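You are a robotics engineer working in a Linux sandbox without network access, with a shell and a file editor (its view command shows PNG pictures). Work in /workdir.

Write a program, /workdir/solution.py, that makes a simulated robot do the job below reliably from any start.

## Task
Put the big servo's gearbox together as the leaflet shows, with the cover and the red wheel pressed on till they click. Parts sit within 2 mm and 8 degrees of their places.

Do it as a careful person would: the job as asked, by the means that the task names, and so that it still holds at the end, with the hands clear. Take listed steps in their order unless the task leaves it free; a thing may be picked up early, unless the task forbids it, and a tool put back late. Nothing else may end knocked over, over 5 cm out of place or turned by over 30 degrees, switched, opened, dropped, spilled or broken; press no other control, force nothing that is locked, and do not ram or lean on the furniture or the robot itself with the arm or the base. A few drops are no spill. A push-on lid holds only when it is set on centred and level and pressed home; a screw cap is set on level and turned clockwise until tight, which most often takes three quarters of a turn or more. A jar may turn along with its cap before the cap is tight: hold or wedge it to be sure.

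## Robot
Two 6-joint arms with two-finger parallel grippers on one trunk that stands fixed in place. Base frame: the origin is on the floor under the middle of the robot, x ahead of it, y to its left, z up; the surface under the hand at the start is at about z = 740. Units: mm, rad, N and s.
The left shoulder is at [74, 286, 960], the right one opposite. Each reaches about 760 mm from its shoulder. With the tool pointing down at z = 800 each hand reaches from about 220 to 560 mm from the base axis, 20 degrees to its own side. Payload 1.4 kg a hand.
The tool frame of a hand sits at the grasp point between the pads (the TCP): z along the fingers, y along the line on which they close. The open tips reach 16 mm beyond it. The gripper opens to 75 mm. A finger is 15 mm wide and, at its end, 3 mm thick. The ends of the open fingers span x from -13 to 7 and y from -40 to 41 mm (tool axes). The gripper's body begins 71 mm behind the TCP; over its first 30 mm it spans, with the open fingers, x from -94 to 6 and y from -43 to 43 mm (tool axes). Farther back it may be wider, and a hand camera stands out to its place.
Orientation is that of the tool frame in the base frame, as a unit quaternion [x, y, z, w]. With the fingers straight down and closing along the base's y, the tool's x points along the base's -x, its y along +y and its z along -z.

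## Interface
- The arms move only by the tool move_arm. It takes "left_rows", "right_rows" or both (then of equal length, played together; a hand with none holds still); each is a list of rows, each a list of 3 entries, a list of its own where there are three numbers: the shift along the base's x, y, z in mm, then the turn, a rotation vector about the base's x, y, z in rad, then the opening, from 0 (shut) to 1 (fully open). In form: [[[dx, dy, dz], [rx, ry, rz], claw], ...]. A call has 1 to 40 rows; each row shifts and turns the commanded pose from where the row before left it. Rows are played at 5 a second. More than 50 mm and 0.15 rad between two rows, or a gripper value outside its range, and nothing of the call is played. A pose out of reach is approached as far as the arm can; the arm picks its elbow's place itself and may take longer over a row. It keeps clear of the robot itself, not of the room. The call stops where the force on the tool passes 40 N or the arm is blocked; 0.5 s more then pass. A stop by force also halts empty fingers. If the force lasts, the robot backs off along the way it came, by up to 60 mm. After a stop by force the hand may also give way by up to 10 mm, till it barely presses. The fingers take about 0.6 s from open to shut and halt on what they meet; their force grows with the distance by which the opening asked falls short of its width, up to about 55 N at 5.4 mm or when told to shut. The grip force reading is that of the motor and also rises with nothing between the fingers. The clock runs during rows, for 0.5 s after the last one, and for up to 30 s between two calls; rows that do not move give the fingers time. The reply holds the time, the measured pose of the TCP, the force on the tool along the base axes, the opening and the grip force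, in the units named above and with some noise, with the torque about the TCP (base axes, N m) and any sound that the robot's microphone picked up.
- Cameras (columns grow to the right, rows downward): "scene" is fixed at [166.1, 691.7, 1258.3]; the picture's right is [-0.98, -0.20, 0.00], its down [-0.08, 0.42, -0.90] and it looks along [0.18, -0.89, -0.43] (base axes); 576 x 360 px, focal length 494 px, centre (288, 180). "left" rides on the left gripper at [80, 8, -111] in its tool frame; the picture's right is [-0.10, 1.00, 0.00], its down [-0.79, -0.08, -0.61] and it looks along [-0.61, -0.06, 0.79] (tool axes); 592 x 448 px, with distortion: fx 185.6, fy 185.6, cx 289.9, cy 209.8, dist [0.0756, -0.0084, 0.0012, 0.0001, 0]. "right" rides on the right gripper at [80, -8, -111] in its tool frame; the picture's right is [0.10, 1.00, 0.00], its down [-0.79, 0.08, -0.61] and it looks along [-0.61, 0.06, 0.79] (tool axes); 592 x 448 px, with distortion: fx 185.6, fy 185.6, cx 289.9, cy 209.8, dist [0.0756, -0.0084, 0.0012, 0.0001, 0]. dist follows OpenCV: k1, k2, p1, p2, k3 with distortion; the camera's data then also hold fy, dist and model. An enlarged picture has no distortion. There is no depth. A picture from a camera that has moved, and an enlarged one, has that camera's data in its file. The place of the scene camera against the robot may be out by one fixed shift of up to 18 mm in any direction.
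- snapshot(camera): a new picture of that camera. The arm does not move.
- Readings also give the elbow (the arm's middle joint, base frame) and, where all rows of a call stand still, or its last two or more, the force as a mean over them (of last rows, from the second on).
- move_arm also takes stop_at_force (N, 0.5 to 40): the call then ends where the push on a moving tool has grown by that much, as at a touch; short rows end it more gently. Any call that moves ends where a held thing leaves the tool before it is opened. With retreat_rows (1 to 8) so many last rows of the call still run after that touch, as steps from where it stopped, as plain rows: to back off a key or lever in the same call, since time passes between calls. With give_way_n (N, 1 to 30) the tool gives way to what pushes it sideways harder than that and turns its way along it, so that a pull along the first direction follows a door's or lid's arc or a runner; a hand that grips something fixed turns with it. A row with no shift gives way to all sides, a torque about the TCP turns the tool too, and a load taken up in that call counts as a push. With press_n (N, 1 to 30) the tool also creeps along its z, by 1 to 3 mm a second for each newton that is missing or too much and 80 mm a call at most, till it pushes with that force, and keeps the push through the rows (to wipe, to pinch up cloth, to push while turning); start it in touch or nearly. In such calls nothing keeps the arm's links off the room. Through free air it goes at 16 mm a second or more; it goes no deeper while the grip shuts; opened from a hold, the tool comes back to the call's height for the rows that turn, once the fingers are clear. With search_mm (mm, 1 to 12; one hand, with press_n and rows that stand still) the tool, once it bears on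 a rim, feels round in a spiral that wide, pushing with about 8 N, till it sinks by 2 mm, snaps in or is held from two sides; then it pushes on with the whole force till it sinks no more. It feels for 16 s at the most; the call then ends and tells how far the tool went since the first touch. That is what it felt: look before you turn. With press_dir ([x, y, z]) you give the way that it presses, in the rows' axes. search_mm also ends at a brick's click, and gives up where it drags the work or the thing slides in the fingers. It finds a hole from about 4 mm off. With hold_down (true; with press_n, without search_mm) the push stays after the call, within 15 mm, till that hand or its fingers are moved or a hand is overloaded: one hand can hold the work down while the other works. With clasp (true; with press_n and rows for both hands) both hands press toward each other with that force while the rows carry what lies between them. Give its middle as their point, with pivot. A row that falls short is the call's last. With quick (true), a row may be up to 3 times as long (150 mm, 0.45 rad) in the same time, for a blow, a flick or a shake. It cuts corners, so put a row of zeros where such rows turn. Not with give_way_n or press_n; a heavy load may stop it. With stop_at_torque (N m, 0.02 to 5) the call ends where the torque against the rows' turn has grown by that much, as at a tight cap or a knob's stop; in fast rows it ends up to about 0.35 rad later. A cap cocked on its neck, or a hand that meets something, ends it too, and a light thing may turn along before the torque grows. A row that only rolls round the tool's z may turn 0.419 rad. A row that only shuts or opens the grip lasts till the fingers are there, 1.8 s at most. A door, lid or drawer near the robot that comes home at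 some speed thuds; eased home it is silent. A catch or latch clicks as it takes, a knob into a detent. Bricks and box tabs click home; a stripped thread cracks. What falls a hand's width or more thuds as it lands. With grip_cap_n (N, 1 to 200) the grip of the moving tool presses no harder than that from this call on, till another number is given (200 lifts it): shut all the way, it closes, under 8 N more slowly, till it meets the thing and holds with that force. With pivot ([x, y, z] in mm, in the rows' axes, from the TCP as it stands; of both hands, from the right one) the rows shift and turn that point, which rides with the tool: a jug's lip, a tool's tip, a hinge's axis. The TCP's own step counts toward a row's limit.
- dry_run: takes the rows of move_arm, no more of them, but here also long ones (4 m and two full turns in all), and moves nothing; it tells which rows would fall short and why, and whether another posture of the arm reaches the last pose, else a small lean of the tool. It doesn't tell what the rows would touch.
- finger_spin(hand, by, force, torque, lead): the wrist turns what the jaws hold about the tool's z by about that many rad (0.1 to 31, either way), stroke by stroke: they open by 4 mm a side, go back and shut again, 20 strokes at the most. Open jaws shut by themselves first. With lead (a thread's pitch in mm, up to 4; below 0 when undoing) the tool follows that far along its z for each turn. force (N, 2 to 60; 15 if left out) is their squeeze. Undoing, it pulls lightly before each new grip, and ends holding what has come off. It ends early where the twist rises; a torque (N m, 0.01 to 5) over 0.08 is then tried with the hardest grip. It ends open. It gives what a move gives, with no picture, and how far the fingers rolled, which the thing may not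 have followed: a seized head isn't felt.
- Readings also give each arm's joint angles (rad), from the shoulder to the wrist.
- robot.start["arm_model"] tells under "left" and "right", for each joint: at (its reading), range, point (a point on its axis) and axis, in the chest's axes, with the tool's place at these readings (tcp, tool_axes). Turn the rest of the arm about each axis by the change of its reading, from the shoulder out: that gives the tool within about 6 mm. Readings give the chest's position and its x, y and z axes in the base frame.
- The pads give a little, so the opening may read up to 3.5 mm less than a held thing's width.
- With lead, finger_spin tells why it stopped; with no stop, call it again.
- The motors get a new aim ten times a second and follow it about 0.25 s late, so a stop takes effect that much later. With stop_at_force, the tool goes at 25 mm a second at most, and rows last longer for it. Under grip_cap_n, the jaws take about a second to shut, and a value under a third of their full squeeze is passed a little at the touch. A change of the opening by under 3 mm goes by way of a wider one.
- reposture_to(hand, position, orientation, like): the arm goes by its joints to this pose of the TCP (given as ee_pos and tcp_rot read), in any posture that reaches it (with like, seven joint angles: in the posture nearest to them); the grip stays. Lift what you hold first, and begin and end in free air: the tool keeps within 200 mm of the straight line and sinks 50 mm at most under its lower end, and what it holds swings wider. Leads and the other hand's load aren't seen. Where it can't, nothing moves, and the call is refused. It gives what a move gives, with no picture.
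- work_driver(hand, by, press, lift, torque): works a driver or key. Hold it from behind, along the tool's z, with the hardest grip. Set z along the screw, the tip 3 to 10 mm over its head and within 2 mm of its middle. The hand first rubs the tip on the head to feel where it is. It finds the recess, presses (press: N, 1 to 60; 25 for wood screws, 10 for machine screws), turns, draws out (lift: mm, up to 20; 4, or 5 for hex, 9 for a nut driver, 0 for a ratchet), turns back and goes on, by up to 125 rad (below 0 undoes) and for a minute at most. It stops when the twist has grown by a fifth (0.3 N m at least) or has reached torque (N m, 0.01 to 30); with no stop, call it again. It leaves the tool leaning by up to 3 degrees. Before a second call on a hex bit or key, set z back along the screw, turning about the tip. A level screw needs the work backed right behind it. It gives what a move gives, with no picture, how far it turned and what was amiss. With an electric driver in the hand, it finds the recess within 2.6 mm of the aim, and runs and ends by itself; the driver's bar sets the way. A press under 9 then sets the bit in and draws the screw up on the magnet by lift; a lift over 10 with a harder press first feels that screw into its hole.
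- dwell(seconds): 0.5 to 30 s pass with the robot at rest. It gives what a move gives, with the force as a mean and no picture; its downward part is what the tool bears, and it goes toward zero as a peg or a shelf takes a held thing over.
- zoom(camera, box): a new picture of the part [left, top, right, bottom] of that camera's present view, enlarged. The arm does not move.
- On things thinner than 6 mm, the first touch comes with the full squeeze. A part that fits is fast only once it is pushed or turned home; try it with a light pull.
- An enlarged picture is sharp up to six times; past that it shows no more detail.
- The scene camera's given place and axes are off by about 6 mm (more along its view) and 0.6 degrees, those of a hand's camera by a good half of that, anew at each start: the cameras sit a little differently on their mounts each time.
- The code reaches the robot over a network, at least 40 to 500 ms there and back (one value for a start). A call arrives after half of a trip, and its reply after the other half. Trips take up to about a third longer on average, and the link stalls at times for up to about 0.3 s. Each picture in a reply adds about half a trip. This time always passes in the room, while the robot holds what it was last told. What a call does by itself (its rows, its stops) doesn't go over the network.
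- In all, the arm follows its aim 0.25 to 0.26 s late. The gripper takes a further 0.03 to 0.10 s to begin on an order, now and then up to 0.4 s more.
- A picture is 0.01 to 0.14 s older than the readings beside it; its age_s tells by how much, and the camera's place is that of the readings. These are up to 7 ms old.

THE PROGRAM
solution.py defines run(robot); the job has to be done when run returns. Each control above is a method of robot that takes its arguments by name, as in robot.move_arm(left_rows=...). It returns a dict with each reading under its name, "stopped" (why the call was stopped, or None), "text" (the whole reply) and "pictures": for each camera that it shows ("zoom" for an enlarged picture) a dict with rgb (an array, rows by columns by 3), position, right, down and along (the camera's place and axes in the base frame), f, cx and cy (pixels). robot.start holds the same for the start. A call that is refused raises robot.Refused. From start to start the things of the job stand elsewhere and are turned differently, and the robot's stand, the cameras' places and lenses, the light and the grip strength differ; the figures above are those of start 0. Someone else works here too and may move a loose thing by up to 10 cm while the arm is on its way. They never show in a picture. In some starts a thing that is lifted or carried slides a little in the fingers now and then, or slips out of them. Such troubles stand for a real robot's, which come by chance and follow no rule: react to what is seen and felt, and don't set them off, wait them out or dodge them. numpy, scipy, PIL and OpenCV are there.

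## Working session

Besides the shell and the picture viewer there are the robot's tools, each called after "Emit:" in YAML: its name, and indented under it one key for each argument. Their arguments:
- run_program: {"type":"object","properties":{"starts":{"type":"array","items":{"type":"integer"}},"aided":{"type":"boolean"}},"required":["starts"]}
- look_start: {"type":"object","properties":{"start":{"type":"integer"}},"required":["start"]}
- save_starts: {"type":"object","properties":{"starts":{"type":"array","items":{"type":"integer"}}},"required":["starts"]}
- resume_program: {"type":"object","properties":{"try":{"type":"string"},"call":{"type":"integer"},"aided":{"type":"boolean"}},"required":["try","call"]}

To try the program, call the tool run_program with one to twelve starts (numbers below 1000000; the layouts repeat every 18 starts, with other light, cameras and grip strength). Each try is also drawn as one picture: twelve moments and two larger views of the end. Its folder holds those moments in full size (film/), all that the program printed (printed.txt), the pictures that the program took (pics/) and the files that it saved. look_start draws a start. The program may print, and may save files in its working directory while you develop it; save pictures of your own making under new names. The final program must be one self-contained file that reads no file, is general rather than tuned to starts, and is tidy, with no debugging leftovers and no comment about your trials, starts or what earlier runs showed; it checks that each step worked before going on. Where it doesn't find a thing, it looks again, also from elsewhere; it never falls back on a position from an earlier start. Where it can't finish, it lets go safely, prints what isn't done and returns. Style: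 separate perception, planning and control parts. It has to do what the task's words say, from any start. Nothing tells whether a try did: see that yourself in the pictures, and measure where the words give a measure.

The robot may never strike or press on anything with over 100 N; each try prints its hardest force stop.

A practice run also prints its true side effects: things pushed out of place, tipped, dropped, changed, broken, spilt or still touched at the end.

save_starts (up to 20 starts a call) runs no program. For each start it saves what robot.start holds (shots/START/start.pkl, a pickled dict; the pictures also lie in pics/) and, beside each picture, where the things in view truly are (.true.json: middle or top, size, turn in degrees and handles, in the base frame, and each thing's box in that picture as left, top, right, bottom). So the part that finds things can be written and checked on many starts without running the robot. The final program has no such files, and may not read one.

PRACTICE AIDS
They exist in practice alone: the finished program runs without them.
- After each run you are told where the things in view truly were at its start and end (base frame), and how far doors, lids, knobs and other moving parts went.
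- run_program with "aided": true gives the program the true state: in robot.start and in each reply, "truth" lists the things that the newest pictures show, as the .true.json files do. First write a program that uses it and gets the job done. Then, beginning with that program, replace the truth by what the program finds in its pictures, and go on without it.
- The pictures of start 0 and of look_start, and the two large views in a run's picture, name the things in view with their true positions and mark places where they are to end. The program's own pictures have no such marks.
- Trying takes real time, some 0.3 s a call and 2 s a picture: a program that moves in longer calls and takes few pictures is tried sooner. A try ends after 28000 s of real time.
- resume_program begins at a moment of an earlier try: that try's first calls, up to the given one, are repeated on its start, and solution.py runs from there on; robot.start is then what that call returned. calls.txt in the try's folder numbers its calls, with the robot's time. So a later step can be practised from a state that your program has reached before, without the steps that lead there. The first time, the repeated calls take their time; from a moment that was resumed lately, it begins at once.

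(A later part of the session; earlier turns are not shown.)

```bash
cd /workdir; ls; wc -l src/*; cat tools/build.sh; cat src/j_job.py
```

```text
exp
pics
runs
shots
solution.py
src
start0
tools
view
  171 src/a_geometry.py
  212 src/b_tracker.py
  131 src/c_models.py
  133 src/d_kinematics.py
  156 src/e_eyes.py
  290 src/f_arm.py
  170 src/g_search.py
  128 src/h_planner.py
  130 src/i_fitter.py
  290 src/j_job.py
 1811 total
#!/bin/bash
# build.sh exp1.py [exp2.py ...] [state.pkl] -> development build;  build.sh final -> final build
cd /workdir
if [ "$1" = final ]; then cat src/[a-y]_*.py > solution.py; else
cat src/[a-y]_*.py tools/debug.py > solution.py
for f in "$@"; do case $f in *.py) cat $f >> solution.py;; *.pkl) python3 -c "import zlib,base64;print('_STATE=',base64.b64encode(zlib.compress(open('$f','rb').read())))" >> solution.py;; esac; done
fi
python3 -c "import ast;ast.parse(open('solution.py').read())" && wc -l solution.py


# ======================================================================================
# Control: the job
# ======================================================================================

class Job:
    PARKING = (260, 400, 980)
    STATIONS = [((295, 170, 1010), 0.0, -0.25), ((290, 150, 980), -0.2, 0.1), ((400, 200, 960), -0.7, -0.15),
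                ((330, 260, 980), 0.2, -0.25)]
    TRAVEL = 100.0
    ATTEMPTS = 12

    def __init__(self, robot):
        self.calibration = Calibration(robot.start)
        self.eyes = Eyes(robot, self.calibration)
        self.arms = [Arm(robot, side, self.calibration) for side in SIDES]
        self.bench = Bench()
        self.planner = Planner(self.calibration, self.bench)
        self.troubles = (Trouble, robot.Refused, np.linalg.LinAlgError)
        self.fitted, self.places, self.origins, self.views, self.parked = [], {}, {}, [], set()
        self.assembly, self.watch = SERVO, None

    @property
    def fixtures(self):
        return [] if self.calibration.servo is None else [(self.assembly, self.calibration.servo)]

    # ---- getting about

    def rise(self, arm, height=BENCH + TRAVEL + 26):
        if arm.tool[2, 3] < height - 3:
            arm.go(arm.within_reach(pose([0, 0, height - arm.tool[2, 3]]) @ arm.tool), step=25)
        if arm.aim_unsure:
            arm.reset_aim()

    def park(self, arm):
        if arm not in self.parked:
            self.rise(arm)
            position = np.multiply(self.PARKING, [1, arm.sign, 1])
            arm.go(hand_pose(position, arm.heading(position)))
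            self.parked.add(arm)

    def call_up(self, arm):
        """Gets the other arm out of the way and this one clear of the bench."""
        for other in self.arms:
            if other is not arm:
                self.park(other)
        self.parked.discard(arm)
        self.rise(arm)

    def face_servo(self, arm, turn, height, pitch):
        """Takes the open hand over the servo, or as near to that as it comfortably reaches."""
        above = self.calibration.servo[:3, 3] + [0, 0, height]
        outward = (above - arm.chain.points[0]) * [1, 1, 0]
        above -= unit(outward) * max(np.linalg.norm(outward) - 480, 0)
        self.call_up(arm)
        arm.go(arm.within_reach(hand_pose(above, arm.heading(above) + turn, pitch)), opening=FULL_OPENING)

    # ---- finding things

    def survey(self, station):
        """Looks at the bench from above with both hands."""
        position, yaw, pitch = station
        for arm in sorted(self.arms, key=lambda one: one.sign * one.tool[1, 3]):
            self.rise(arm)
            self.parked.discard(arm)
            arm.go(arm.within_reach(hand_pose(np.multiply(position, [1, arm.sign, 1]), arm.sign * yaw, pitch)), opening=FULL_OPENING)
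        self.views = [self.eyes.ahead(arm) for arm in self.arms]

    def find_servo(self):
        for station in self.STATIONS * 2:
            self.survey(station)
            for arm, wide in zip(self.arms, self.views):
                guess = search([wide], SERVO)
                if guess is not None:
                    view = self.eyes.close(arm, corners_of(SERVO, guess), 20)
                    fit = servo_sighting(view, guess)
                    if fit is not None:
                        self.calibration.add(arm.side, view.joints, fit, True)
            if self.calibration.servo is not None:
                return
        raise NotFound("the servo is not found")

    def calibrate(self, arm):
        """Looks at the servo from several sides, to learn where this hand truly is. True if that has worked."""
        knows_mount, sightings = False, 0
        for stance in ((0, 135, 0), (1, 115, 0), (-1, 110, 0), (0, 110, -0.35), (0.5, 150, -0.2), (-0.5, 130, -0.2)):
            self.face_servo(arm, *stance)
            knows_mount = knows_mount or self.eyes.learn_mount(arm)
            slack = 12 if sightings else 35
            view = self.eyes.close(arm, corners_of(SERVO, self.calibration.servo), slack)
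            sightings += self.eyes.learn_servo(view, slack)
            if knows_mount and sightings == 4:
                break
        return knows_mount and sightings >= 2

    def note_parts(self):
        self.bench.note(self.views, self.fixtures)
        for part in PARTS[len(self.fitted):]:
            found = search(self.views, part.model, self.fixtures, self.bench.allowed(part))
            self.places[part] = self.places.get(part) if found is None else found

    def find(self, part):
        for _ in range(2):
            for station in self.STATIONS:
                if self.places[part] is None:
                    self.survey(station)
                    self.note_parts()
            if self.places[part] is not None:
                return self.places[part]
            self.bench.misses.clear()
        raise NotFound(f"the {part.name} is not found")

    def bare_spots(self, part):
        self.survey(self.STATIONS[0])
        return bare_spots(self.views, self.fixtures, part.model.radius + 22)

    def look_at(self, arm, part, slack):
        """Measures a part from close by."""
        expected, self.places[part] = self.places[part], None
        view = self.eyes.close(arm, corners_of(part.model, expected), slack + 6)
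        seen = measure(view, part.model, expected, self.fixtures, slack)
        if seen is None:
            self.bench.misses.append((part, expected))
            raise Lost(f"the {part.name} is not where it was")
        self.places[part] = levelled(seen)
        return self.places[part]

    def seated(self, arm, part):
        """Looks whether the part sits in its seat, from other sides too if it does not seem to."""
        for stance in (None, (0.7, 125, -0.1), (-0.7, 125, -0.1)):
            if stance:
                self.face_servo(arm, *stance)
            servo = self.calibration.servo
            view = self.eyes.close(arm, apply(servo, Watch.BODY), 25)
            fit = view.fit(self.assembly, [servo], [(part.model, servo @ part.seat)], (3, 3, 3, 0.005, 0.005, 0.02), 8, 0.7)
            servo = view.camera @ fit.place if fit.share > 0.5 else servo
            place = measure(view, part.model, servo @ part.seat, [(self.assembly, servo)], 20 if stance else 4)
            if place is not None:
                self.places[part] = levelled(place)
                miss = inverse(servo @ part.seat) @ place
                if np.linalg.norm(miss[:2, 3]) < 2 and miss[2, 3] < 3 and tilt_of(miss) < 0.1:
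                    return True
        return False

    # ---- handling a part

    def line_up(self, part, move, height, tolerance):
        """Steers the open fingers to that height over their grasp. Returns the turns of the joints that are left."""
        for allowed in (1.5, 1.5, 2, 3):
            place = self.look_at(move.arm, part, 4)
            held = inverse(move.over(place, height)) @ place
            turns, miss = move.arm.miss(held, place)
            if (miss < allowed * tolerance).all():
                return turns
            move.arm.steer(held, place, tolerance)
        raise Stuck(f"the fingers do not get round the {part.name}")

    def reach_for(self, part, move):
        """Brings the open fingers down on either side of the part."""
        arm, place = move.arm, self.places[part]
        rim = part.model.height - move.grip.tips + 6 if move.grip.tight else 0
        self.call_up(arm)
        arm.go(*(arm.within_reach(move.over(place, height)) for height in (self.TRAVEL, 50 + rim)), opening=move.grip.opening)
        arm.go(move.over(self.look_at(arm, part, 22), rim + 14), step=15)
        arm.go(move.over(self.look_at(arm, part, 7), rim + 1), step=8, free=False)
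        if move.grip.tight:
            turns = self.line_up(part, move, rim - 7, np.array([np.inf, np.inf, np.inf, 0.6, 0.6, 1.0]))
            arm.ease(np.eye(6)[SHOULDER] * (turns[SHOULDER] + 0.014))
            arm.lower(arm.tool[:3, 3], 4)
            self.line_up(part, move, 0, np.array([np.inf, 2, np.inf, 4, 4, np.inf]))
        else:
            self.line_up(part, move, 0, np.array([np.inf, 0.8, np.inf, 1.5, 1.2, np.inf if part.round else 1.5]))

    def pick(self, part, move):
        arm = move.arm
        self.reach_for(part, move)
        place, self.places[part] = self.places[part], None
        if place[2, 3] < BENCH + 20:
            self.origins[part] = place[:2, 3], move.yaw
        arm.squeeze()
        if not move.grip.holds(arm.width):
            raise Lost(f"the fingers have missed the {part.name}")
        in_hand = inverse(arm.tool) @ place
        in_hand[1, 3] = 0
        self.watch, arm.heard = Watch(self.eyes, arm, part.model, in_hand, self.assembly), ""
        self.rise(arm, BENCH + self.TRAVEL + arm.tool[2, 3] - place[2, 3])
        self.watch.look_at_part()

    def let_go(self, arm):
        """Opens the fingers a little and draws them straight up."""
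        self.watch = None
        arm.release(arm.width + 11)
        arm.go(arm.within_reach(pose([0, 0, 40]) @ arm.tool), step=12)

    def put_down(self, part, spot, yaw):
        """Sets the held part on the bench, with the hand turned to yaw if it can be."""
        arm, to_tool = self.watch.arm, inverse(self.watch.in_hand)
        tools = [upright([*spot, BENCH], turn - hand_yaw(to_tool)) @ to_tool for turn in (yaw, arm.heading(spot))]
        tool = min(tools, key=lambda one: arm.joints_for(one) is None)
        self.rise(arm, tool[2, 3] + self.TRAVEL)
        arm.go(arm.within_reach(pose([0, 0, self.TRAVEL]) @ tool), arm.within_reach(pose([0, 0, 12]) @ tool), step=30)
        arm.touch_down(self.watch.place[:3, 3], 24)
        self.places[part] = upright([*self.watch.place[:2, 3], BENCH], yaw_of(self.watch.place))
        self.let_go(arm)

    def secure(self, arm, part):
        """True if the part, which no hand holds, is in its seat and, where it has a catch, has been heard to snap in."""
        for presses_left in (2, 1, 0):
            if not self.seated(arm, part):
                break
            if arm.snapped or not part.snaps:
                return True
            if presses_left:
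                press_from_above(arm, part, self.places[part])
        return False

    def carry_out(self, part, move):
        """True if the move has left the part in its seat."""
        self.planner.note_try(move.arm, part, self.places[part], move.yaw)
        self.pick(part, move)
        if move.spot is not None:
            self.put_down(part, move.spot[:2, 3], move.final_yaw)
            return False
        self.planner.note_try(move.arm, part, self.calibration.servo @ part.seat, move.final_yaw)
        Fitter(move.arm, part, self.watch, move.final_yaw).fit()
        self.let_go(move.arm)
        return self.secure(move.arm, part)

    def recover(self, part, move):
        """Puts back the part if it is still held, or looks where it has gone. True if that is its seat."""
        arm, carried = move.arm, self.watch is not None
        if carried and arm.loaded:
            self.put_down(part, *self.origins[part])
            return False
        self.watch = None
        arm.grip(move.grip.opening, 3)
        self.rise(arm)
        if self.places[part] is None:
            self.places[part] = search([self.eyes.wide(arm)], part.model, self.fixtures, self.bench.allowed(part))
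        return carried and self.places[part] is None and self.secure(arm, part)

    def attempt(self, part):
        """Moves the part once. True if it has ended in its seat."""
        place = self.find(part)
        others = [(other.model, self.places[other]) for other in PARTS[len(self.fitted) + 1:] if self.places[other] is not None]
        move = self.planner.plan(part, place, self.fixtures + others, lambda: self.bare_spots(part))
        if move.arm is None:
            print(f"no hand can take the {part.name} where it seems to lie")
            self.bench.misses.append((part, place))
            self.places[part] = None
            return False
        try:
            return self.carry_out(part, move)
        except self.troubles as trouble:
            print(trouble)
            return self.recover(part, move)

    def do(self):
        self.find_servo()
        nearer_first = sorted(self.arms, key=lambda one: -one.sign * self.calibration.servo[1, 3])
        self.planner.arms = [arm for arm in nearer_first if self.calibrate(arm) or self.calibrate(arm)]
        self.note_parts()
        for part in PARTS:
            if not any(self.attempt(part) for _ in range(self.ATTEMPTS)):
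                raise Stuck(f"the {part.name} could not be fitted")
            self.fitted.append(part)
            self.assembly = assembled(self.fitted)

    def finish(self):
        """Sets down whatever is still held and takes both hands out of the way."""
        for arm in self.arms:
            if arm.loaded:
                arm.touch_down(arm.tool[:3, 3], 160)
                self.let_go(arm)
        for arm in self.arms:
            self.park(arm)


def run(robot):
    job = Job(robot)
    try:
        job.do()
        print("The gearbox is together.")
    except job.troubles as trouble:
        print(f"Stopped: {trouble}. Not fitted: {', '.join(part.name for part in PARTS if part not in job.fitted)}.")
    try:
        job.finish()
    except job.troubles as trouble:
        print(f"The hands could not be parked: {trouble}.")
```

```bash
cd /workdir; cat src/h_planner.py src/i_fitter.py
```

```text
# ======================================================================================
# Planning: which arm takes a part, and how it holds it
# ======================================================================================

def grasp_pose(grip, place, yaw, pitch):
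    """The tool pose that holds a part between the fingertips, with the hand turned as near to yaw as the grip allows."""
    turn = yaw - yaw_of(place)
    if grip.turn is not None:
        turn -= wrap(turn - grip.turn, np.pi)
    return place @ hand_pose([0, 0, grip.tips + 3 + 4 * abs(pitch)], turn, pitch) @ pose([-PAD_MIDDLE, 0, 3 - FINGERTIP])


class Move:
    """An arm takes a part with this grip, pitch and yaw, and sets it down at spot, or in its seat if that is None.

    A move without an arm says that there is none.
    """

    def __init__(self, cost, arm=None, grip=None, pitch=0.0, yaw=0.0, final_yaw=0.0, spot=None):
        self.cost, self.arm, self.grip, self.spot = cost, arm, grip, spot
        self.pitch, self.yaw, self.final_yaw = pitch, yaw, final_yaw

    def over(self, place, height):
        """The tool pose so high above the grasp of the part at place."""
        return pose([0, 0, height]) @ grasp_pose(self.grip, place, self.yaw, self.pitch)


def hand_points(opening):
    """Points on the fingers, the gripper's body and the camera, in the tool frame."""
    body = np.mgrid[-94:7:25, -43:44:43, -71:-70].reshape(3, -1).T
    camera = np.mgrid[20:106:17, -30:31:20, -115:-84:30].reshape(3, -1).T
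    return np.vstack([solid.along_edges(5) for solid in fingers(opening).solids] + [body, camera])


class Planner:
    PITCHES = (0.0, -0.12, -0.24, 0.18, -0.36, 0.36, -0.48, -0.6, -0.72)
    SEAT_COSTS = {0.0: 0, -0.12: 0, -0.24: 0, -0.36: 0.5, -0.48: 4, -0.6: 9}
    TURNS = np.radians(sorted(range(-100, 101, 20), key=abs))
    DETOUR, REPEAT = 7.0, 1.5

    def __init__(self, calibration, bench):
        self.calibration, self.bench = calibration, bench
        self.arms, self.tries = [], []

    def note_try(self, arm, part, place, yaw):
        """Makes it less likely that the same hold is tried at the same place again."""
        self.tries.append((arm, part, place[:3, 3], yaw))

    def _tried(self, arm, part, place, yaw):
        return sum(one is arm and thing is part and np.linalg.norm(where - place[:3, 3]) < 20 and abs(wrap(turn - yaw)) < 0.3
                   for one, thing, where, turn in self.tries)

    @staticmethod
    def _strain(arm, tool):
        """How badly the arm can be steered at this pose: with a straight elbow, near a joint's stop or near the platform."""
        joints = arm.joints_for(tool)
        if joints is None:
            return np.inf
        margin, room = arm.chain.margin(joints), arm.platform_room(joints)
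        if margin < 0.1 or room < 5:
            return np.inf
        return (max(1.15 - joints[ELBOW], 0) / 0.3) ** 2 + (max(0.3 - margin, 0) / 0.15) ** 2 + (max(20 - room, 0) / 5) ** 2

    def _crowding(self, arm, part, place, tool, points, obstacles):
        """How near the hand comes to other things, and how much of the part they hide from its camera."""
        points, eye = apply(tool, points), (tool @ self.calibration.mount(arm.side))[:3, 3]
        outline = corners_of(part.model, place)
        room, hidden = np.clip(self.bench.room(points), 4, 18), PLATFORM.hit(eye - [10, 0, 0], outline - eye) < 1
        for model, where in obstacles:
            if np.linalg.norm(where[:2, 3] - place[:2, 3]) < model.radius + 130:
                local, local_eye, local_outline = (apply(inverse(where), p) for p in (points, eye, outline))
                for solid in model.solids:
                    room = min(room, solid.distance(local))
                    hidden |= solid.hit(local_eye, local_outline - local_eye) < 1
        if room < 2 or points[:, 2].min() < outline[:, 2].min() + 0.5:
            return np.inf
        return ((18 - room) / 6) ** 2 + 8 * hidden.mean()

    def _holds(self, part, place, obstacles, grips, pitch_costs):
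        """The lowest cost and the yaw for it, for each arm and each way in which the part can sit in its hand."""
        best = {}
        for arm, grip in itertools.product(self.arms, grips):
            points, heading = hand_points(grip.opening), arm.heading(place[:3, 3])
            yaws = heading + self.TURNS if part.round else yaw_of(place) + grip.turn + np.array([0, np.pi])
            for pitch, (k, yaw) in itertools.product(pitch_costs, enumerate(yaws)):
                tool, way = grasp_pose(grip, place, yaw, pitch), (arm, grip, pitch, 0 if part.round else k)
                lowest = best.get(way, (np.inf,))[0]
                cost = pitch_costs[pitch] + (pitch / 0.3) ** 2 / 2 + (wrap(yaw - heading) / 2) ** 2
                cost += 3 * grip.tight + self.REPEAT * self._tried(arm, part, place, yaw)
                if cost < lowest:
                    cost += self._strain(arm, tool)
                if cost < lowest:
                    cost += self._crowding(arm, part, place, tool, points, obstacles)
                if cost < lowest:
                    best[way] = cost, yaw
        return best

    @staticmethod
    def _join(sources, targets, weight, spot=None):
        moves = [Move(cost + weight * targets[way][0], *way[:3], yaw, targets[way][1], spot)
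                 for way, (cost, yaw) in sources.items() if way in targets]
        return min(moves, key=lambda move: move.cost, default=Move(np.inf))

    def plan(self, part, place, obstacles, spots):
        """The next move: into the seat, or to one of the bare spots if the part is much better taken from there."""
        pitches = dict.fromkeys(self.PITCHES, 0)
        sources = self._holds(part, place, obstacles, part.grips, pitches)
        seats = self._holds(part, self.calibration.servo @ part.seat, (), part.grips[:1], self.SEAT_COSTS)
        best = self._join(sources, seats, 2)
        if sources and best.cost > self.DETOUR + self._join(sources, sources, 0).cost + self._join(seats, seats, 1).cost:
            grips = part.grips[:1] if best.cost < 2 * self.DETOUR else part.grips
            for spot, yaw in itertools.product(self._choose(spots()), (0.0,) if part.round else np.arange(8) * np.pi / 4):
                there = upright([*spot, BENCH], yaw)
                holds = self._holds(part, there, obstacles, grips, pitches)
                move = self._join(sources, holds, 1, there)
                move.cost += self._join(holds, seats, 2).cost + self.DETOUR
                best = min(best, move, key=lambda one: one.cost)
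        return best

    def _choose(self, spots):
        """Of the spots that are well clear of the platform, the handiest for both arms and the one for each of them."""
        spots = spots[spots[:, 0] > PLATFORM.points[:, 0].max() + 120]
        if not len(spots):
            return []
        strain = np.array([np.abs(np.linalg.norm(spots - arm.chain.points[0][:2], axis=1) - 330) for arm in self.arms])
        return spots[np.unique([(np.array(share) @ strain ** 2).argmin() for share in ((1, 1), (1, 0.15), (0.15, 1))])]


# ======================================================================================
# Control: putting a held part into its seat
# ======================================================================================

class Fitter:
    """Lowers a held part onto the servo by eye, and presses it home if it snaps."""

    SHIFTS = [(0, 0), (0, 0), (0.9, 0), (-0.9, 0), (0, 0.9), (0, -0.9)]

    def __init__(self, arm, part, watch, yaw):
        self.arm, self.part, self.watch, self.yaw = arm, part, watch, yaw
        self.tolerance = np.array([np.inf, np.inf, np.inf, 0.45, 0.45, np.inf if part.round else 0.6])

    @property
    def height(self):
        return self.watch.relative[2, 3]

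    @property
    def astray(self):
        """How far the part is to the side of its seat."""
        return np.linalg.norm((self.watch.relative - self.part.seat)[:2, 3])

    def tool_for(self, height, shift=None):
        """The tool pose that holds the part over its seat or, with a shift, on the shoulder's arc through its gate.

        The part leans so that the arc leaves it level just short of home.
        """
        above = self.watch.servo @ pose([self.part.x, 0, height])
        swing = self.arm.jacobian(above[:3, 3])[:, SHOULDER]
        swing /= swing[2]
        above[:3, :3] = rot_matrix(swing[3:] * (self.part.touch + 3 - self.part.home)) @ above[:3, :3]
        if shift is not None:
            above = pose(swing[:3] * [1, 1, 0] * (height - self.part.gate)) @ above @ pose([*shift, 0])
        if self.part.round:
            turn = wrap(self.yaw - hand_yaw(above @ inverse(self.watch.in_hand)))
            above = above @ upright(0, turn - wrap(turn, self.part.model.period))
        return above @ inverse(self.watch.in_hand)

    def approach(self):
        self.arm.go(self.arm.within_reach(self.tool_for(self.part.touch + 34)))
        self.watch.look()
        self.arm.go(self.tool_for(self.part.touch + 17), step=12)
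        self.watch.look()

    def gate(self, shift):
        """The pose in which the part passes its gate."""
        yaw = yaw_of(self.watch.relative) if self.part.round else 0
        return self.watch.servo @ upright([self.part.x + shift[0], shift[1], self.part.gate], yaw)

    def align(self, shift):
        """Nudges the wrist until the shoulder's arc would take the part through its gate. True if it would."""
        for allowed in (1.2, 1.4, 1.6, 2, 2.5):
            miss = self.arm.miss(self.watch.in_hand, self.gate(shift))[1] / self.tolerance
            if not self.part.touch + 0.5 < self.height < self.part.touch + 14 or miss.max() > 16:
                break
            if miss.max() < allowed:
                return True
            self.arm.steer(self.watch.in_hand, self.gate(shift), self.tolerance)
            self.watch.look()
        return False

    def enter(self, shift):
        """Steers the part over its gate and lowers it. True once it has passed."""
        for _ in range(3):
            self.arm.go(self.tool_for(self.part.touch + 7, shift), step=6, free=False)
            self.watch.look()
            if self.align(shift):
                break
            self.back_off()
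        else:
            return False
        for beyond in (0.014, 0.024):
            turns = self.arm.miss(self.watch.in_hand, self.gate(shift))[0]
            self.arm.ease(np.eye(6)[SHOULDER] * (max(turns[SHOULDER], 0) + beyond))
            self.watch.look()
            if self.height < self.part.gate - 2.2:
                return True
        if self.part.round:
            self.watch.note_touch(self.part.touch - 0.3)
        return False

    def back_off(self):
        self.arm.go(pose([0, 0, max(self.part.touch + 17 - self.height, 8)]) @ self.arm.tool, step=6, free=False)
        self.watch.look(afresh=True)

    def sink(self):
        """Slides the part down its guide, rocking it where it catches. True once it rests on its seat."""
        shoves, bearing = ([2.5, 3, 4, 5], 3.0) if self.part.round else ([4, 5, 6, 7, 8], 2.0)
        lowest = self.part.home + (3.0 if self.part.snaps else 1.5)
        for _ in range(12):
            before, point = self.height, self.watch.place[:3, 3]
            if self.astray > 4.5:
                break
            if before < lowest:
                return True
            self.arm.lower(point, min(before - self.part.home + 1, 6))
            self.watch.look()
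            if before - self.height < 0.7 and self.height > lowest:
                if not shoves:
                    break
                x, y = (self.gate((0, 0)) - self.watch.place)[:2, 3]
                self.arm.wiggle(point, bearing, shoves.pop(0), np.arctan2(y, x) + np.array([0, np.pi / 2]))
                self.watch.look()
        return False

    def fit(self):
        self.approach()
        for shift in self.SHIFTS:
            if self.enter(shift) and self.sink():
                if self.part.snaps:
                    self.arm.press(self.watch.place[:3, 3], (10, 17, 21, 24, 27))
                return
            self.back_off()
        raise Stuck(f"the {self.part.name} does not go into its seat")


def press_from_above(arm, part, place):
    """Presses on a part that lies free in its seat, with the tips of the shut fingers."""
    top = apply(place, [part.button, 0, part.model.height])
    tips = pose([PAD_MIDDLE, 0, FINGERTIP])
    over = pose(top + [0, 0, 30], arm.tool[:3, :3]) @ inverse(tips)
    arm.go(over)
    arm.squeeze()
    arm.go(pose([0, 0, -22]) @ over, step=6)
    arm.steer(tips, pose(top + [0, 0, 6], arm.tool[:3, :3]), np.array([np.inf, 3, np.inf, 1.5, 1.5, np.inf]))
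    arm.touch_down(top, 20)
    arm.press(top, (10, 17, 22, 26, 30, 34))
    arm.go(pose([0, 0, 25]) @ over, step=12, opening=part.grips[0].opening)
```

```bash
cd /workdir; cat src/c_models.py src/e_eyes.py src/g_search.py
```

```text
# ======================================================================================
# Perception: the shapes of the servo, its parts and the robot
# ======================================================================================

BENCH = 740.0
DECK = 51.2
MOTOR_PINION, MIDDLE_PIN, OUTPUT_PIN = 25.15, 9.0, -10.1


class Model:
    """Solids in a frame whose origin is the middle of the underside.

    grain is the size of the finest detail that a fit has to tell apart. The teeth or holes repeat
    so many times around, and a fit tries so many turns within one such period. rests are the
    poses in which the thing may lie on a given footprint.
    """

    def __init__(self, name, solids, grain, repeats=1, trials=1, spacing=1.0, rests=(np.eye(4),)):
        self.name, self.solids, self.grain, self.spacing, self.rests = name, solids, grain, spacing, rests
        self.period = 2 * np.pi / repeats
        self.turns = wrap(np.arange(trials) * self.period / trials, self.period)
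        points = np.vstack([solid.points for solid in solids])
        self.height = points[:, 2].max()
        self.radius = np.linalg.norm(points[:, :2], axis=1).max()

    def at(self, place):
        return [(solid, place) for solid in self.solids]

    def plain(self):
        """The model as it looks from afar, where teeth and small holes blur."""
        return Model(self.name, [s.blurred if isinstance(s, Cog) else s for s in self.solids if s.material != "hole"], 0.6)


def servo_solids():
    solids = [block("plate", 56.05, 32, 0, 7.1, 1), block("case", 35, 19, 7.1, 23.7, 0.76),
              block("blue", 35, 18.96, 23.72, 44.93, 0.76), block("deck", 31.88, 15.72, 44.93, DECK, 1.57),
              lathe("brass", [(3.13, DECK), (3.13, 54.8)], MOTOR_PINION),
              lathe("pin", [(2.44, DECK), (2.44, 59.0), (1.2, 61.0)], OUTPUT_PIN),
              lathe("pin", [(1.74, DECK), (1.74, 60.1), (1.0, 61.8)], MIDDLE_PIN)]
    solids += [block("case", 3.5, 14.3, 7.1, 25.3, 1, x) for x in (-38.5, 38.5)]
    return solids + [lathe("screw", [(3.06, 7.1), (3.06, 7.4)], x, y, 12) for x in (-48.2, 48.2) for y in (-24.1, 24.1)]


def nylon_solids():
    return [Cog("nylon", 52, 12.46, 13.49, 0, 3.62), lathe("nylon", [(5.48, 3.62), (5.48, 12.06)]),
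            lathe("bore", [(2.01, 12.06), (2.01, 12.16)])]


def brass_solids():
    return [Cog("brass", 50, 13.55, 14.48, 4.29, 10.01, 0.5, 0.42, True), lathe("brass", [(4.44, 0), (4.44, 20.5)]),
            lathe("pin", [(3.5, 20.5), (3.5, 25.0), (2.37, 27.1)])]


def cover_solids():
    return [block("cover", 34.93, 18.83, 0, 22.2, 1.55, rounded=True),
            lathe("ring", [(7.9, 22.1), (7.9, 22.75)], OUTPUT_PIN, sides=32)]


def cover_rests():
    """Upright or on either long side, and either way round."""
    sides = [pose([0, 11.1 * way, 18.83], rot_matrix([way * np.pi / 2, 0, 0])) for way in (1, -1)]
    return [upright(0, turn) @ rest for rest in [np.eye(4)] + sides for turn in (0, np.pi)]


def wheel_solids():
    holes = [(0, 0, 1.5)] + [(11 * np.cos(a), 11 * np.sin(a), 1.3) for a in np.arange(12) * np.pi / 6]
    return ([lathe("red", [(15, 6.9), (15, 11)], sides=48), lathe("red", [(7.35, 0), (7.35, 6.9)])]
            + [lathe("hole", [(r, 11), (r, 11.1)], x, y, 8) for x, y, r in holes])


SERVO = Model("servo", servo_solids(), 0.6, spacing=1.5)
NYLON = Model("nylon gear", nylon_solids(), 0.16, 52, 3)
BRASS = Model("output gear", brass_solids(), 0.16, 50, 3)
COVER = Model("cover", cover_solids(), 0.6, rests=cover_rests())
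WHEEL = Model("red wheel", wheel_solids(), 0.35, 12, 6)


class Grip:
    """The fingertips close from opening on a part where it is width wide, at tips above its underside.

    turn is the yaw of the hand against the part, or None if that is free.
    """

    def __init__(self, tips, width, opening, turn=None):
        self.tips, self.width, self.opening, self.turn = tips, width, opening, turn
        self.tight = opening - width < 10

    def holds(self, width):
        return self.width - 4.5 < width < self.width + 2


class Part:
    """A part and how it is fitted. Heights are those of its underside, in the servo's frame.

    It may first touch the servo at touch, has to be centred at gate and ends at home.
    It is fitted with the first of its grips; the others serve to move it on the bench.
    A part that snaps has a button: the x of the place on its top where it may be pressed.
    """

    def __init__(self, model, x, touch, gate, home, grips, button=None):
        self.model, self.name, self.round = model, model.name, model is not COVER
        self.x, self.touch, self.gate, self.home = x, touch, gate, home
        self.grips, self.button, self.snaps = grips, button, button is not None
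        self.seat = pose([x, 0, home])


PARTS = [Part(NYLON, MIDDLE_PIN, 62.0, 62.0, DECK, [Grip(6.2, 10.9, 30)]),
         Part(BRASS, OUTPUT_PIN, 61.2, 61.2, DECK, [Grip(13.2, 8.8, 26)]),
         Part(COVER, 0.0, 62.0, 57.0, 44.9, [Grip(8.5, 38.0, 58, 0.0), Grip(10.0, 70.0, 75, np.pi / 2)], button=14.0),
         Part(WHEEL, OUTPUT_PIN, 79.5, 79.5, 71.8, [Grip(3.5, 30.0, 48)], button=0.0)]


def assembled(parts):
    """The servo with these parts in their seats."""
    added = [Solid(solid.material, apply(part.seat, solid.points)) for part in parts for solid in part.model.solids]
    return Model("servo", SERVO.solids + added, SERVO.grain, spacing=SERVO.spacing)


PLATFORM = box("platform", (-200, 158), (-900, 900), (815, 863))
FINGERTIP, PAD_MIDDLE = 16.0, -2.0
FINGER_SECTIONS = [  # z, front x, back x, then y beyond half the opening: inner and outer front, outer and inner back
    (FINGERTIP, 4.46, -8.33, -0.1, 2.8, 2.8, 0.0), (-11.28, 4.69, -32.23, 0.44, 7.52, 3.17, 0.87),
    (-46.29, 4.46, -59.66, 2.3, 22.28, 16.62, 2.6), (-62.0, 6.5, -90.0, 3.1, 23.9, 23.9, 5.2)]


def fingers(width):
    """Both fingers in the tool frame."""
    rims = [[(x, width / 2 + y, z) for x, y in zip((front, front, back, back), ys)] for z, front, back, *ys in FINGER_SECTIONS]
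    return Model("fingers", [Solid("finger", np.array(a + b) * [1, side, 1]) for side in (1, -1) for a, b in zip(rims, rims[1:])], 0.6)


# ======================================================================================
# Perception: looking at things with the hand cameras
# ======================================================================================

class View:
    """One enlarged picture, with the arm's state at that moment."""

    def __init__(self, picture, side, joints, width, calibration):
        self.picture, self.side, self.joints, self.calibration = picture, side, joints, calibration
        self.fingers = fingers(width)

    @property
    def camera(self):
        return self.calibration.camera(self.side, self.joints)

    @property
    def tool(self):
        return self.calibration.tool(self.side, self.joints)

    def fit(self, model, guesses, others, spread, slack, enough=0.85):
        """Matches a model near any of the guessed poses. others are (model, pose) pairs that may hide it."""
        into_camera = inverse(self.camera)
        hiding = self.fingers.at(into_camera @ self.tool)
        for other, place in others:
            hiding += other.at(into_camera @ place)
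        return match(self.picture, model, [into_camera @ guess for guess in guesses], hiding, spread, slack, enough)

    def along_sight(self, place, depths):
        """The pose moved toward or away from the camera by each of depths."""
        ray = unit(place[:3, 3] - self.camera[:3, 3])
        return [pose(ray * depth) @ place for depth in depths]


class Eyes:
    def __init__(self, robot, calibration):
        self.robot, self.calibration = robot, calibration
        self.lenses = {side: Picture(robot.start["pictures"][side]) for side in SIDES}

    def _view(self, arm, data):
        return View(Picture(data), arm.side, arm.joints, arm.width, self.calibration)

    def wide(self, arm):
        return self._view(arm, self.robot.snapshot(camera=arm.side)["pictures"][arm.side])

    def _zoom(self, arm, centre, half):
        part = np.r_[centre - half, centre + half].tolist()
        return self._view(arm, self.robot.zoom(camera=arm.side, box=part)["pictures"]["zoom"])

    def ahead(self, arm):
        """An enlarged picture of the part of the view that the fingers leave free."""
        size = self.lenses[arm.side].size
        return self._zoom(arm, size * [0.5, 0.27], size * 0.27)

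    def close(self, arm, points, border=8.0):
        """An enlarged picture that holds the given points with a border of that many mm."""
        lens = self.lenses[arm.side]
        points = apply(inverse(arm.camera), np.atleast_2d(points))
        pixels = lens.project(points)
        extent = np.ptp(pixels, axis=0) + 2 * border * lens.focal / max(points[:, 2].mean(), 50)
        half = lens.size / 2 * np.clip((extent / lens.size).max(), 1 / 6, 0.8)
        return self._zoom(arm, np.clip((pixels.min(0) + pixels.max(0)) / 2 + 0.5, half, lens.size - half), half)

    def learn_mount(self, arm):
        """Finds the camera's true place on the hand from the look of the open fingers."""
        corners = [[x, side * (arm.width / 2 + y), z] for side in (1, -1) for x, y, z in ((0, 3, FINGERTIP), (5, 10, -25))]
        view = self.close(arm, apply(arm.tool, corners))
        fit = match(view.picture, view.fingers, [inverse(self.calibration.mount(arm.side))], (), Calibration.SPREAD[[6, 7, 8, 9, 10, 11]], 12)
        if fit.share > 0.6:
            self.calibration.add(arm.side, view.joints, fit, False)
        return fit.share > 0.6

    def learn_servo(self, view, slack):
        """Improves the calibration with this view, if it shows the servo well."""
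        fit = view.fit(SERVO, [self.calibration.servo], (), (10, 10, 10, 0.06, 0.06, 0.1), slack)
        good = fit.share > 0.7 and fit.count > 100
        if good:
            self.calibration.add(view.side, view.joints, fit, True)
        return good


def corners_of(model, place):
    points = np.vstack([solid.points for solid in model.solids])
    return apply(place, points[::2])


class Trouble(Exception):
    """A step has not worked."""


class Lost(Trouble):
    """A thing is not where it was expected."""


class NotFound(Trouble):
    """A thing is not seen from anywhere."""


class Watch:
    """Follows a part in a hand, and the servo below it, through the camera of that hand."""

    FIRM = (0.08, 0.08, 0.08, 0.002, 0.002, 0.05)
    LOOSE = (3, 3, 3, 0.05, 0.05, 0.1)
    BODY = np.array([[x, y, z] for x in (-35, 35) for y in (-19, 19) for z in (24, 50)])

    def __init__(self, eyes, arm, model, in_hand, assembly):
        self.eyes, self.arm, self.model, self.assembly = eyes, arm, model, assembly
        self.in_hand = self.reference = in_hand
        self.servo = eyes.calibration.servo

    @property
    def place(self):
        return self.arm.tool @ self.in_hand

    @property
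    def relative(self):
        """The part's pose in the servo's frame."""
        return inverse(self.servo) @ self.place

    def _follow_part(self, view, others, afresh):
        """Keeps the part's place in the fingers, unless a free fit is clear or explains much more of its outline."""
        if not self.arm.loaded:
            raise Lost(f"the {self.model.name} has slipped out of the fingers")
        expected, into_tool = view.tool @ self.reference, inverse(view.tool) @ view.camera
        fit = view.fit(self.model, [expected], others, self.FIRM, 0.3, 0.72)
        if afresh or fit.share < 0.7:
            loose = view.fit(self.model, view.along_sight(expected, (0, 3, -3)), others, self.LOOSE, 8, 0.8)
            if loose.share > max(0.55, fit.share - 0.05, min(fit.share + 0.15, 0.8)):
                fit, self.reference = loose, into_tool @ loose.place
            elif fit.share < 0.47:
                raise Lost(f"the {self.model.name} is not seen in the hand")
        self.in_hand = into_tool @ fit.place

    def look_at_part(self):
        self._follow_part(self.eyes.close(self.arm, corners_of(self.model, self.place), 12), (), True)
        self.reference = self.in_hand

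    def note_touch(self, height):
        """Corrects the part's distance from the camera, now that it is known to rest no higher than this."""
        sight = unit(self.place[:3, 3] - self.arm.camera[:3, 3])
        surplus = self.relative[2, 3] - height
        if 0.5 < surplus < 4:
            self.in_hand = self.reference = inverse(self.arm.tool) @ pose(sight * surplus / -sight[2]) @ self.place

    def look(self, afresh=False):
        """Measures the part and the servo in one picture."""
        view = self.eyes.close(self.arm, np.vstack([corners_of(self.model, self.place), apply(self.servo, self.BODY)]), 4)
        self._follow_part(view, [(self.assembly, self.servo)], afresh)
        hiding = [(self.model, self.place)]
        level = upright(self.servo[:3, 3], yaw_of(self.servo))
        fit = view.fit(self.assembly, [level], hiding, (2, 2, 2, 0.005, 0.005, 0.02), 6, 0.7)
        if fit.share < 0.5:
            raise Lost("the servo is not seen under the hand")
        self.servo = view.camera @ fit.place
        return self.relative


# ======================================================================================
# Perception: searching the bench
# ======================================================================================

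def ramp(values, low, high):
    return np.clip((values - low) / (high - low), 0, 1)


class TopView:
    """A view redrawn from straight above, with how much each cell looks like each material."""

    STEP = 2.0
    CELLS = np.stack(np.meshgrid(np.arange(130, 660, STEP), np.arange(-420, 421, STEP), indexing="ij"), -1)
    CORE = (np.abs(CELLS - [360, -30]) < [170, 230]).all(-1)
    LEVEL = BENCH + 10
    FOOTPRINTS = {"servo": (56, 32), "cover": (36, 20), "red wheel": (15,), "output gear": (14,), "nylon gear": (13,)}

    def __init__(self, view, others=()):
        self.view, self.others = view, others
        picture, into_camera = view.picture, inverse(view.camera)
        clear = np.full(picture.rgb.shape[:2], 255, np.uint8)
        for model, place in [(view.fingers, view.tool), *others]:
            for solid in model.solids:
                corners = picture.project(apply(into_camera @ place, solid.points)).clip(-5000, 5000)
                cv2.fillConvexPoly(clear, cv2.convexHull(corners.astype(np.int32)), 0)
        cells, eye = np.dstack([self.CELLS, np.full(self.CORE.shape, self.LEVEL)]), view.camera[:3, 3]
        points = apply(into_camera, cells)
        pixels = picture.project(points).astype(np.float32)
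        self.seen = (cv2.remap(cv2.erode(clear, np.ones((5, 5))), pixels, None, cv2.INTER_NEAREST) > 0) & (unit(points)[..., 2] > 0.45)
        self.seen &= PLATFORM.hit(eye - [6, 0, 0], cells[:, 0] - eye)[:, None] > 1
        rgb = cv2.remap(picture.rgb, pixels, None, cv2.INTER_LINEAR) + 4
        sample = rgb[self.seen & self.CORE] if (self.seen & self.CORE).sum() > 500 else rgb[self.seen]
        rgb = np.where(self.seen[..., None], rgb / np.median(sample, 0), 1) if len(sample) else np.ones_like(rgb)
        red, green, blue = np.moveaxis(rgb, -1, 0)
        light, colour = rgb.mean(-1), np.ptp(rgb, axis=-1) / rgb.max(-1)
        grey = ramp(colour, 0.35, 0.2)
        bare = self.seen * grey * ramp(light, 0.72, 0.82) * ramp(light, 1.35, 1.25) + 1e-4
        local = cv2.GaussianBlur(bare * light, (0, 0), 9) / cv2.GaussianBlur(bare, (0, 0), 9)
        self.blue = ramp(red / blue, 0.6, 0.4)
        self.looks = {"servo": np.maximum(ramp(light, 0.78, 0.62) * grey, 0.5 * self.blue),
                      "cover": ramp(light, 0.68, 0.5) * grey,
                      "red wheel": ramp(green / red, 0.48, 0.32) * ramp(red, 0.3, 0.45),
                      "output gear": ramp(blue / green, 0.75, 0.55) * ramp(green / red, 0.55, 0.68),
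                      "nylon gear": cv2.dilate(ramp(light / local, 1.06, 1.14) * grey * self.seen, np.ones((2, 2)))}
        self.paper = self.seen & (cv2.blur(red / blue, (2, 2)) > 1.05) & (light > 1.08) & (colour < 0.25)
        self.cluttered = np.where(self.seen, 1 - ramp(light, 0.58, 0.74) * ramp(light / local, 1.14, 1.06) * grey, 0.4)

    def _mean(self, values, size, yaw, inner=None, outer=0.0):
        """The mean of values over a footprint that is grown by outer, less the one that is grown by inner."""
        span = np.arange(-int((np.hypot.reduce(size) + outer) / self.STEP) - 1, 0) * self.STEP
        x, y = np.meshgrid(*[np.r_[span, 0, -span[::-1]]] * 2, indexing="ij")
        x, y = x * np.cos(yaw) + y * np.sin(yaw), y * np.cos(yaw) - x * np.sin(yaw)
        beyond = np.hypot(x, y) - size[0] if len(size) == 1 else np.maximum(np.abs(x) - size[0], np.abs(y) - size[1])
        kernel = (beyond <= outer) & (True if inner is None else beyond > inner)
        return cv2.filter2D(values.astype(np.float32), -1, (kernel / kernel.sum()).astype(np.float32))

    def leaflets(self):
        """The cells that are under or behind a large sheet of paper."""
        paper = cv2.morphologyEx(self.paper.astype(np.uint8), cv2.MORPH_OPEN, np.ones((3, 3)))
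        sheets = np.zeros_like(paper)
        for contour in cv2.findContours(paper, cv2.RETR_EXTERNAL, cv2.CHAIN_APPROX_SIMPLE)[0]:
            if cv2.minEnclosingCircle(contour)[1] * self.STEP > 25:
                cv2.fillConvexPoly(sheets, cv2.convexHull(contour), 1)
        return np.maximum.accumulate(cv2.morphologyEx(sheets, cv2.MORPH_CLOSE, np.ones((1, 75))), 0) > 0

    def candidates(self, model, allowed=True, count=4):
        """Upright poses where a patch of the model's size and colour lies on the bare bench, the likeliest first."""
        size, looks = self.FOOTPRINTS[model.name], self.looks[model.name]
        yaws = [0.0] if len(size) == 1 else np.arange(0, np.pi, np.pi / 24)
        scores = np.array([self._mean(looks, size, yaw) - self._mean(self.cluttered, size, yaw, 6, 14) for yaw in yaws])
        score = scores.max(0) * allowed
        if model is SERVO:
            score *= ramp(self._mean(self.blue, (55,), 0), 0.01, 0.04)
        found = []
        while len(found) < count and score.max() > 0.15:
            cell = np.unravel_index(score.argmax(), score.shape)
            found.append((upright([*self.CELLS[cell], BENCH], yaws[scores[:, cell[0], cell[1]].argmax()]), score[cell]))
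            score[np.linalg.norm(self.CELLS - self.CELLS[cell], axis=-1) < 1.5 * size[-1] + 10] = 0
        return found


NEEDED_MERIT = {"servo": 1.1, "cover": 1.35, "red wheel": 0.9, "output gear": 0.9, "nylon gear": 1.45}


def on_bench(view, place):
    """The upright pose on the bench that lies in the same line of sight as place."""
    eye = view.camera[:3, 3]
    ray = place[:3, 3] - eye
    return upright(eye + ray * (BENCH - eye[2]) / ray[2], yaw_of(place))


def footing(model, place):
    """The upright pose right under the middle of a model, however that lies."""
    return upright([*apply(place, [0, 0, model.height / 2])[:2], corners_of(model, place)[:, 2].min()], yaw_of(place))


class Bench:
    """Knows where the leaflets stand, whose printed parts are not to be reached for, and where a part was sought in vain."""

    LEAN = 0.45

    def __init__(self):
        self.covered = np.zeros(TopView.CORE.shape, bool)
        self.distance = np.full(TopView.CORE.shape, np.inf)
        self.misses = []

    def note(self, views, others):
        for view in views:
            self.covered |= TopView(view, others).leaflets()
        outside, inside = (cv2.distanceTransform(mask.astype(np.uint8), cv2.DIST_L2, 5) for mask in (~self.covered, self.covered))
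        self.distance = (outside - inside) * TopView.STEP

    def allowed(self, part):
        """The cells where the part may lie."""
        misses = sum(np.linalg.norm(TopView.CELLS - place[:2, 3], axis=-1) < 25 for one, place in self.misses if one is part)
        return (self.distance > 8) & (misses < 2)

    def room(self, points):
        """How far the points stay in front of the leaflets, which lean back."""
        cells = np.clip(((points[:, :2] - TopView.CELLS[0, 0]) / TopView.STEP).astype(int), 0, np.array(self.distance.shape) - 1)
        return (self.distance[cells[:, 0], cells[:, 1]] + self.LEAN * (points[:, 2] - BENCH)).min()


def search(views, model, others=(), allowed=True):
    """The likeliest pose of a model on the allowed cells of the bench in any of the views, or None."""
    plain, best, found = model.plain(), NEEDED_MERIT[model.name], None
    for view in views:
        for guess, score in TopView(view, others).candidates(model, allowed):
            for rest in model.rests:
                likelihood = score - 0.15 * fallen(rest)
                if likelihood + 1 > best:
                    fit = view.fit(plain, [guess @ rest], others, (15, 15, 15, 0.04, 0.04, 0.1), 16)
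                    merit = likelihood + fit.share * min(fit.count / 80, 1)
                    if merit > best:
                        foot = on_bench(view, view.camera @ fit.place @ inverse(rest)) if fit.share > 0.7 else guess
                        best, found = merit, foot @ rest
    return found


def bare_spots(views, others, room):
    """The cells of the bench that have so much bare room around them."""
    tops = [TopView(view, others) for view in views]
    bare = np.any([top.seen & (top.cluttered < 0.5) for top in tops], 0)
    bare &= ~np.any([top.seen & (top.cluttered > 0.5) for top in tops], 0)
    bare = cv2.medianBlur(bare.astype(np.uint8), 3)
    return TopView.CELLS[cv2.distanceTransform(bare, cv2.DIST_L2, 5) * TopView.STEP > room]


def servo_sighting(view, guess):
    """The servo's fit near the guess, and how much the motor's brass pinion favours either end for it."""
    fits = [view.fit(SERVO, [guess @ upright(0, turn)], (), (15, 15, 15, 0.06, 0.06, 0.1), 20) for turn in (0, np.pi)]
    fit = max(fits, key=lambda one: one.share)
    pixels = view.picture.project(apply(fit.place, [[MOTOR_PINION, 0, DECK + 3], [-MOTOR_PINION, 0, DECK + 3]]))
    here, opposite = view.picture.sample(CHANNEL_NAMES.index("brass"), pixels[None], 2.0)[0]
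    if opposite - here > 20:
        fit = view.fit(SERVO, [view.camera @ fit.place @ upright(0, np.pi)], (), (15, 15, 15, 0.06, 0.06, 0.1), 4)
    return fit if fit.share > 0.7 and abs(opposite - here) > 20 else None


def measure(view, model, guess, others, slack):
    """The pose of a part that lies near the guess, or None if it is not there."""
    if slack > 6:
        rough = view.fit(model.plain(), [guess], others, (6, 6, 6, 0.02, 0.02, 0.15), slack)
        if rough.share < 0.25:
            return None
        guess, slack = view.camera @ rough.place, 2.5
    fit = view.fit(model, view.along_sight(guess, (0, -4, 4)), others, (4, 4, 4, 0.02, 0.02, 0.1), slack, 0.8)
    return view.camera @ fit.place if fit.share > 0.6 else None
```

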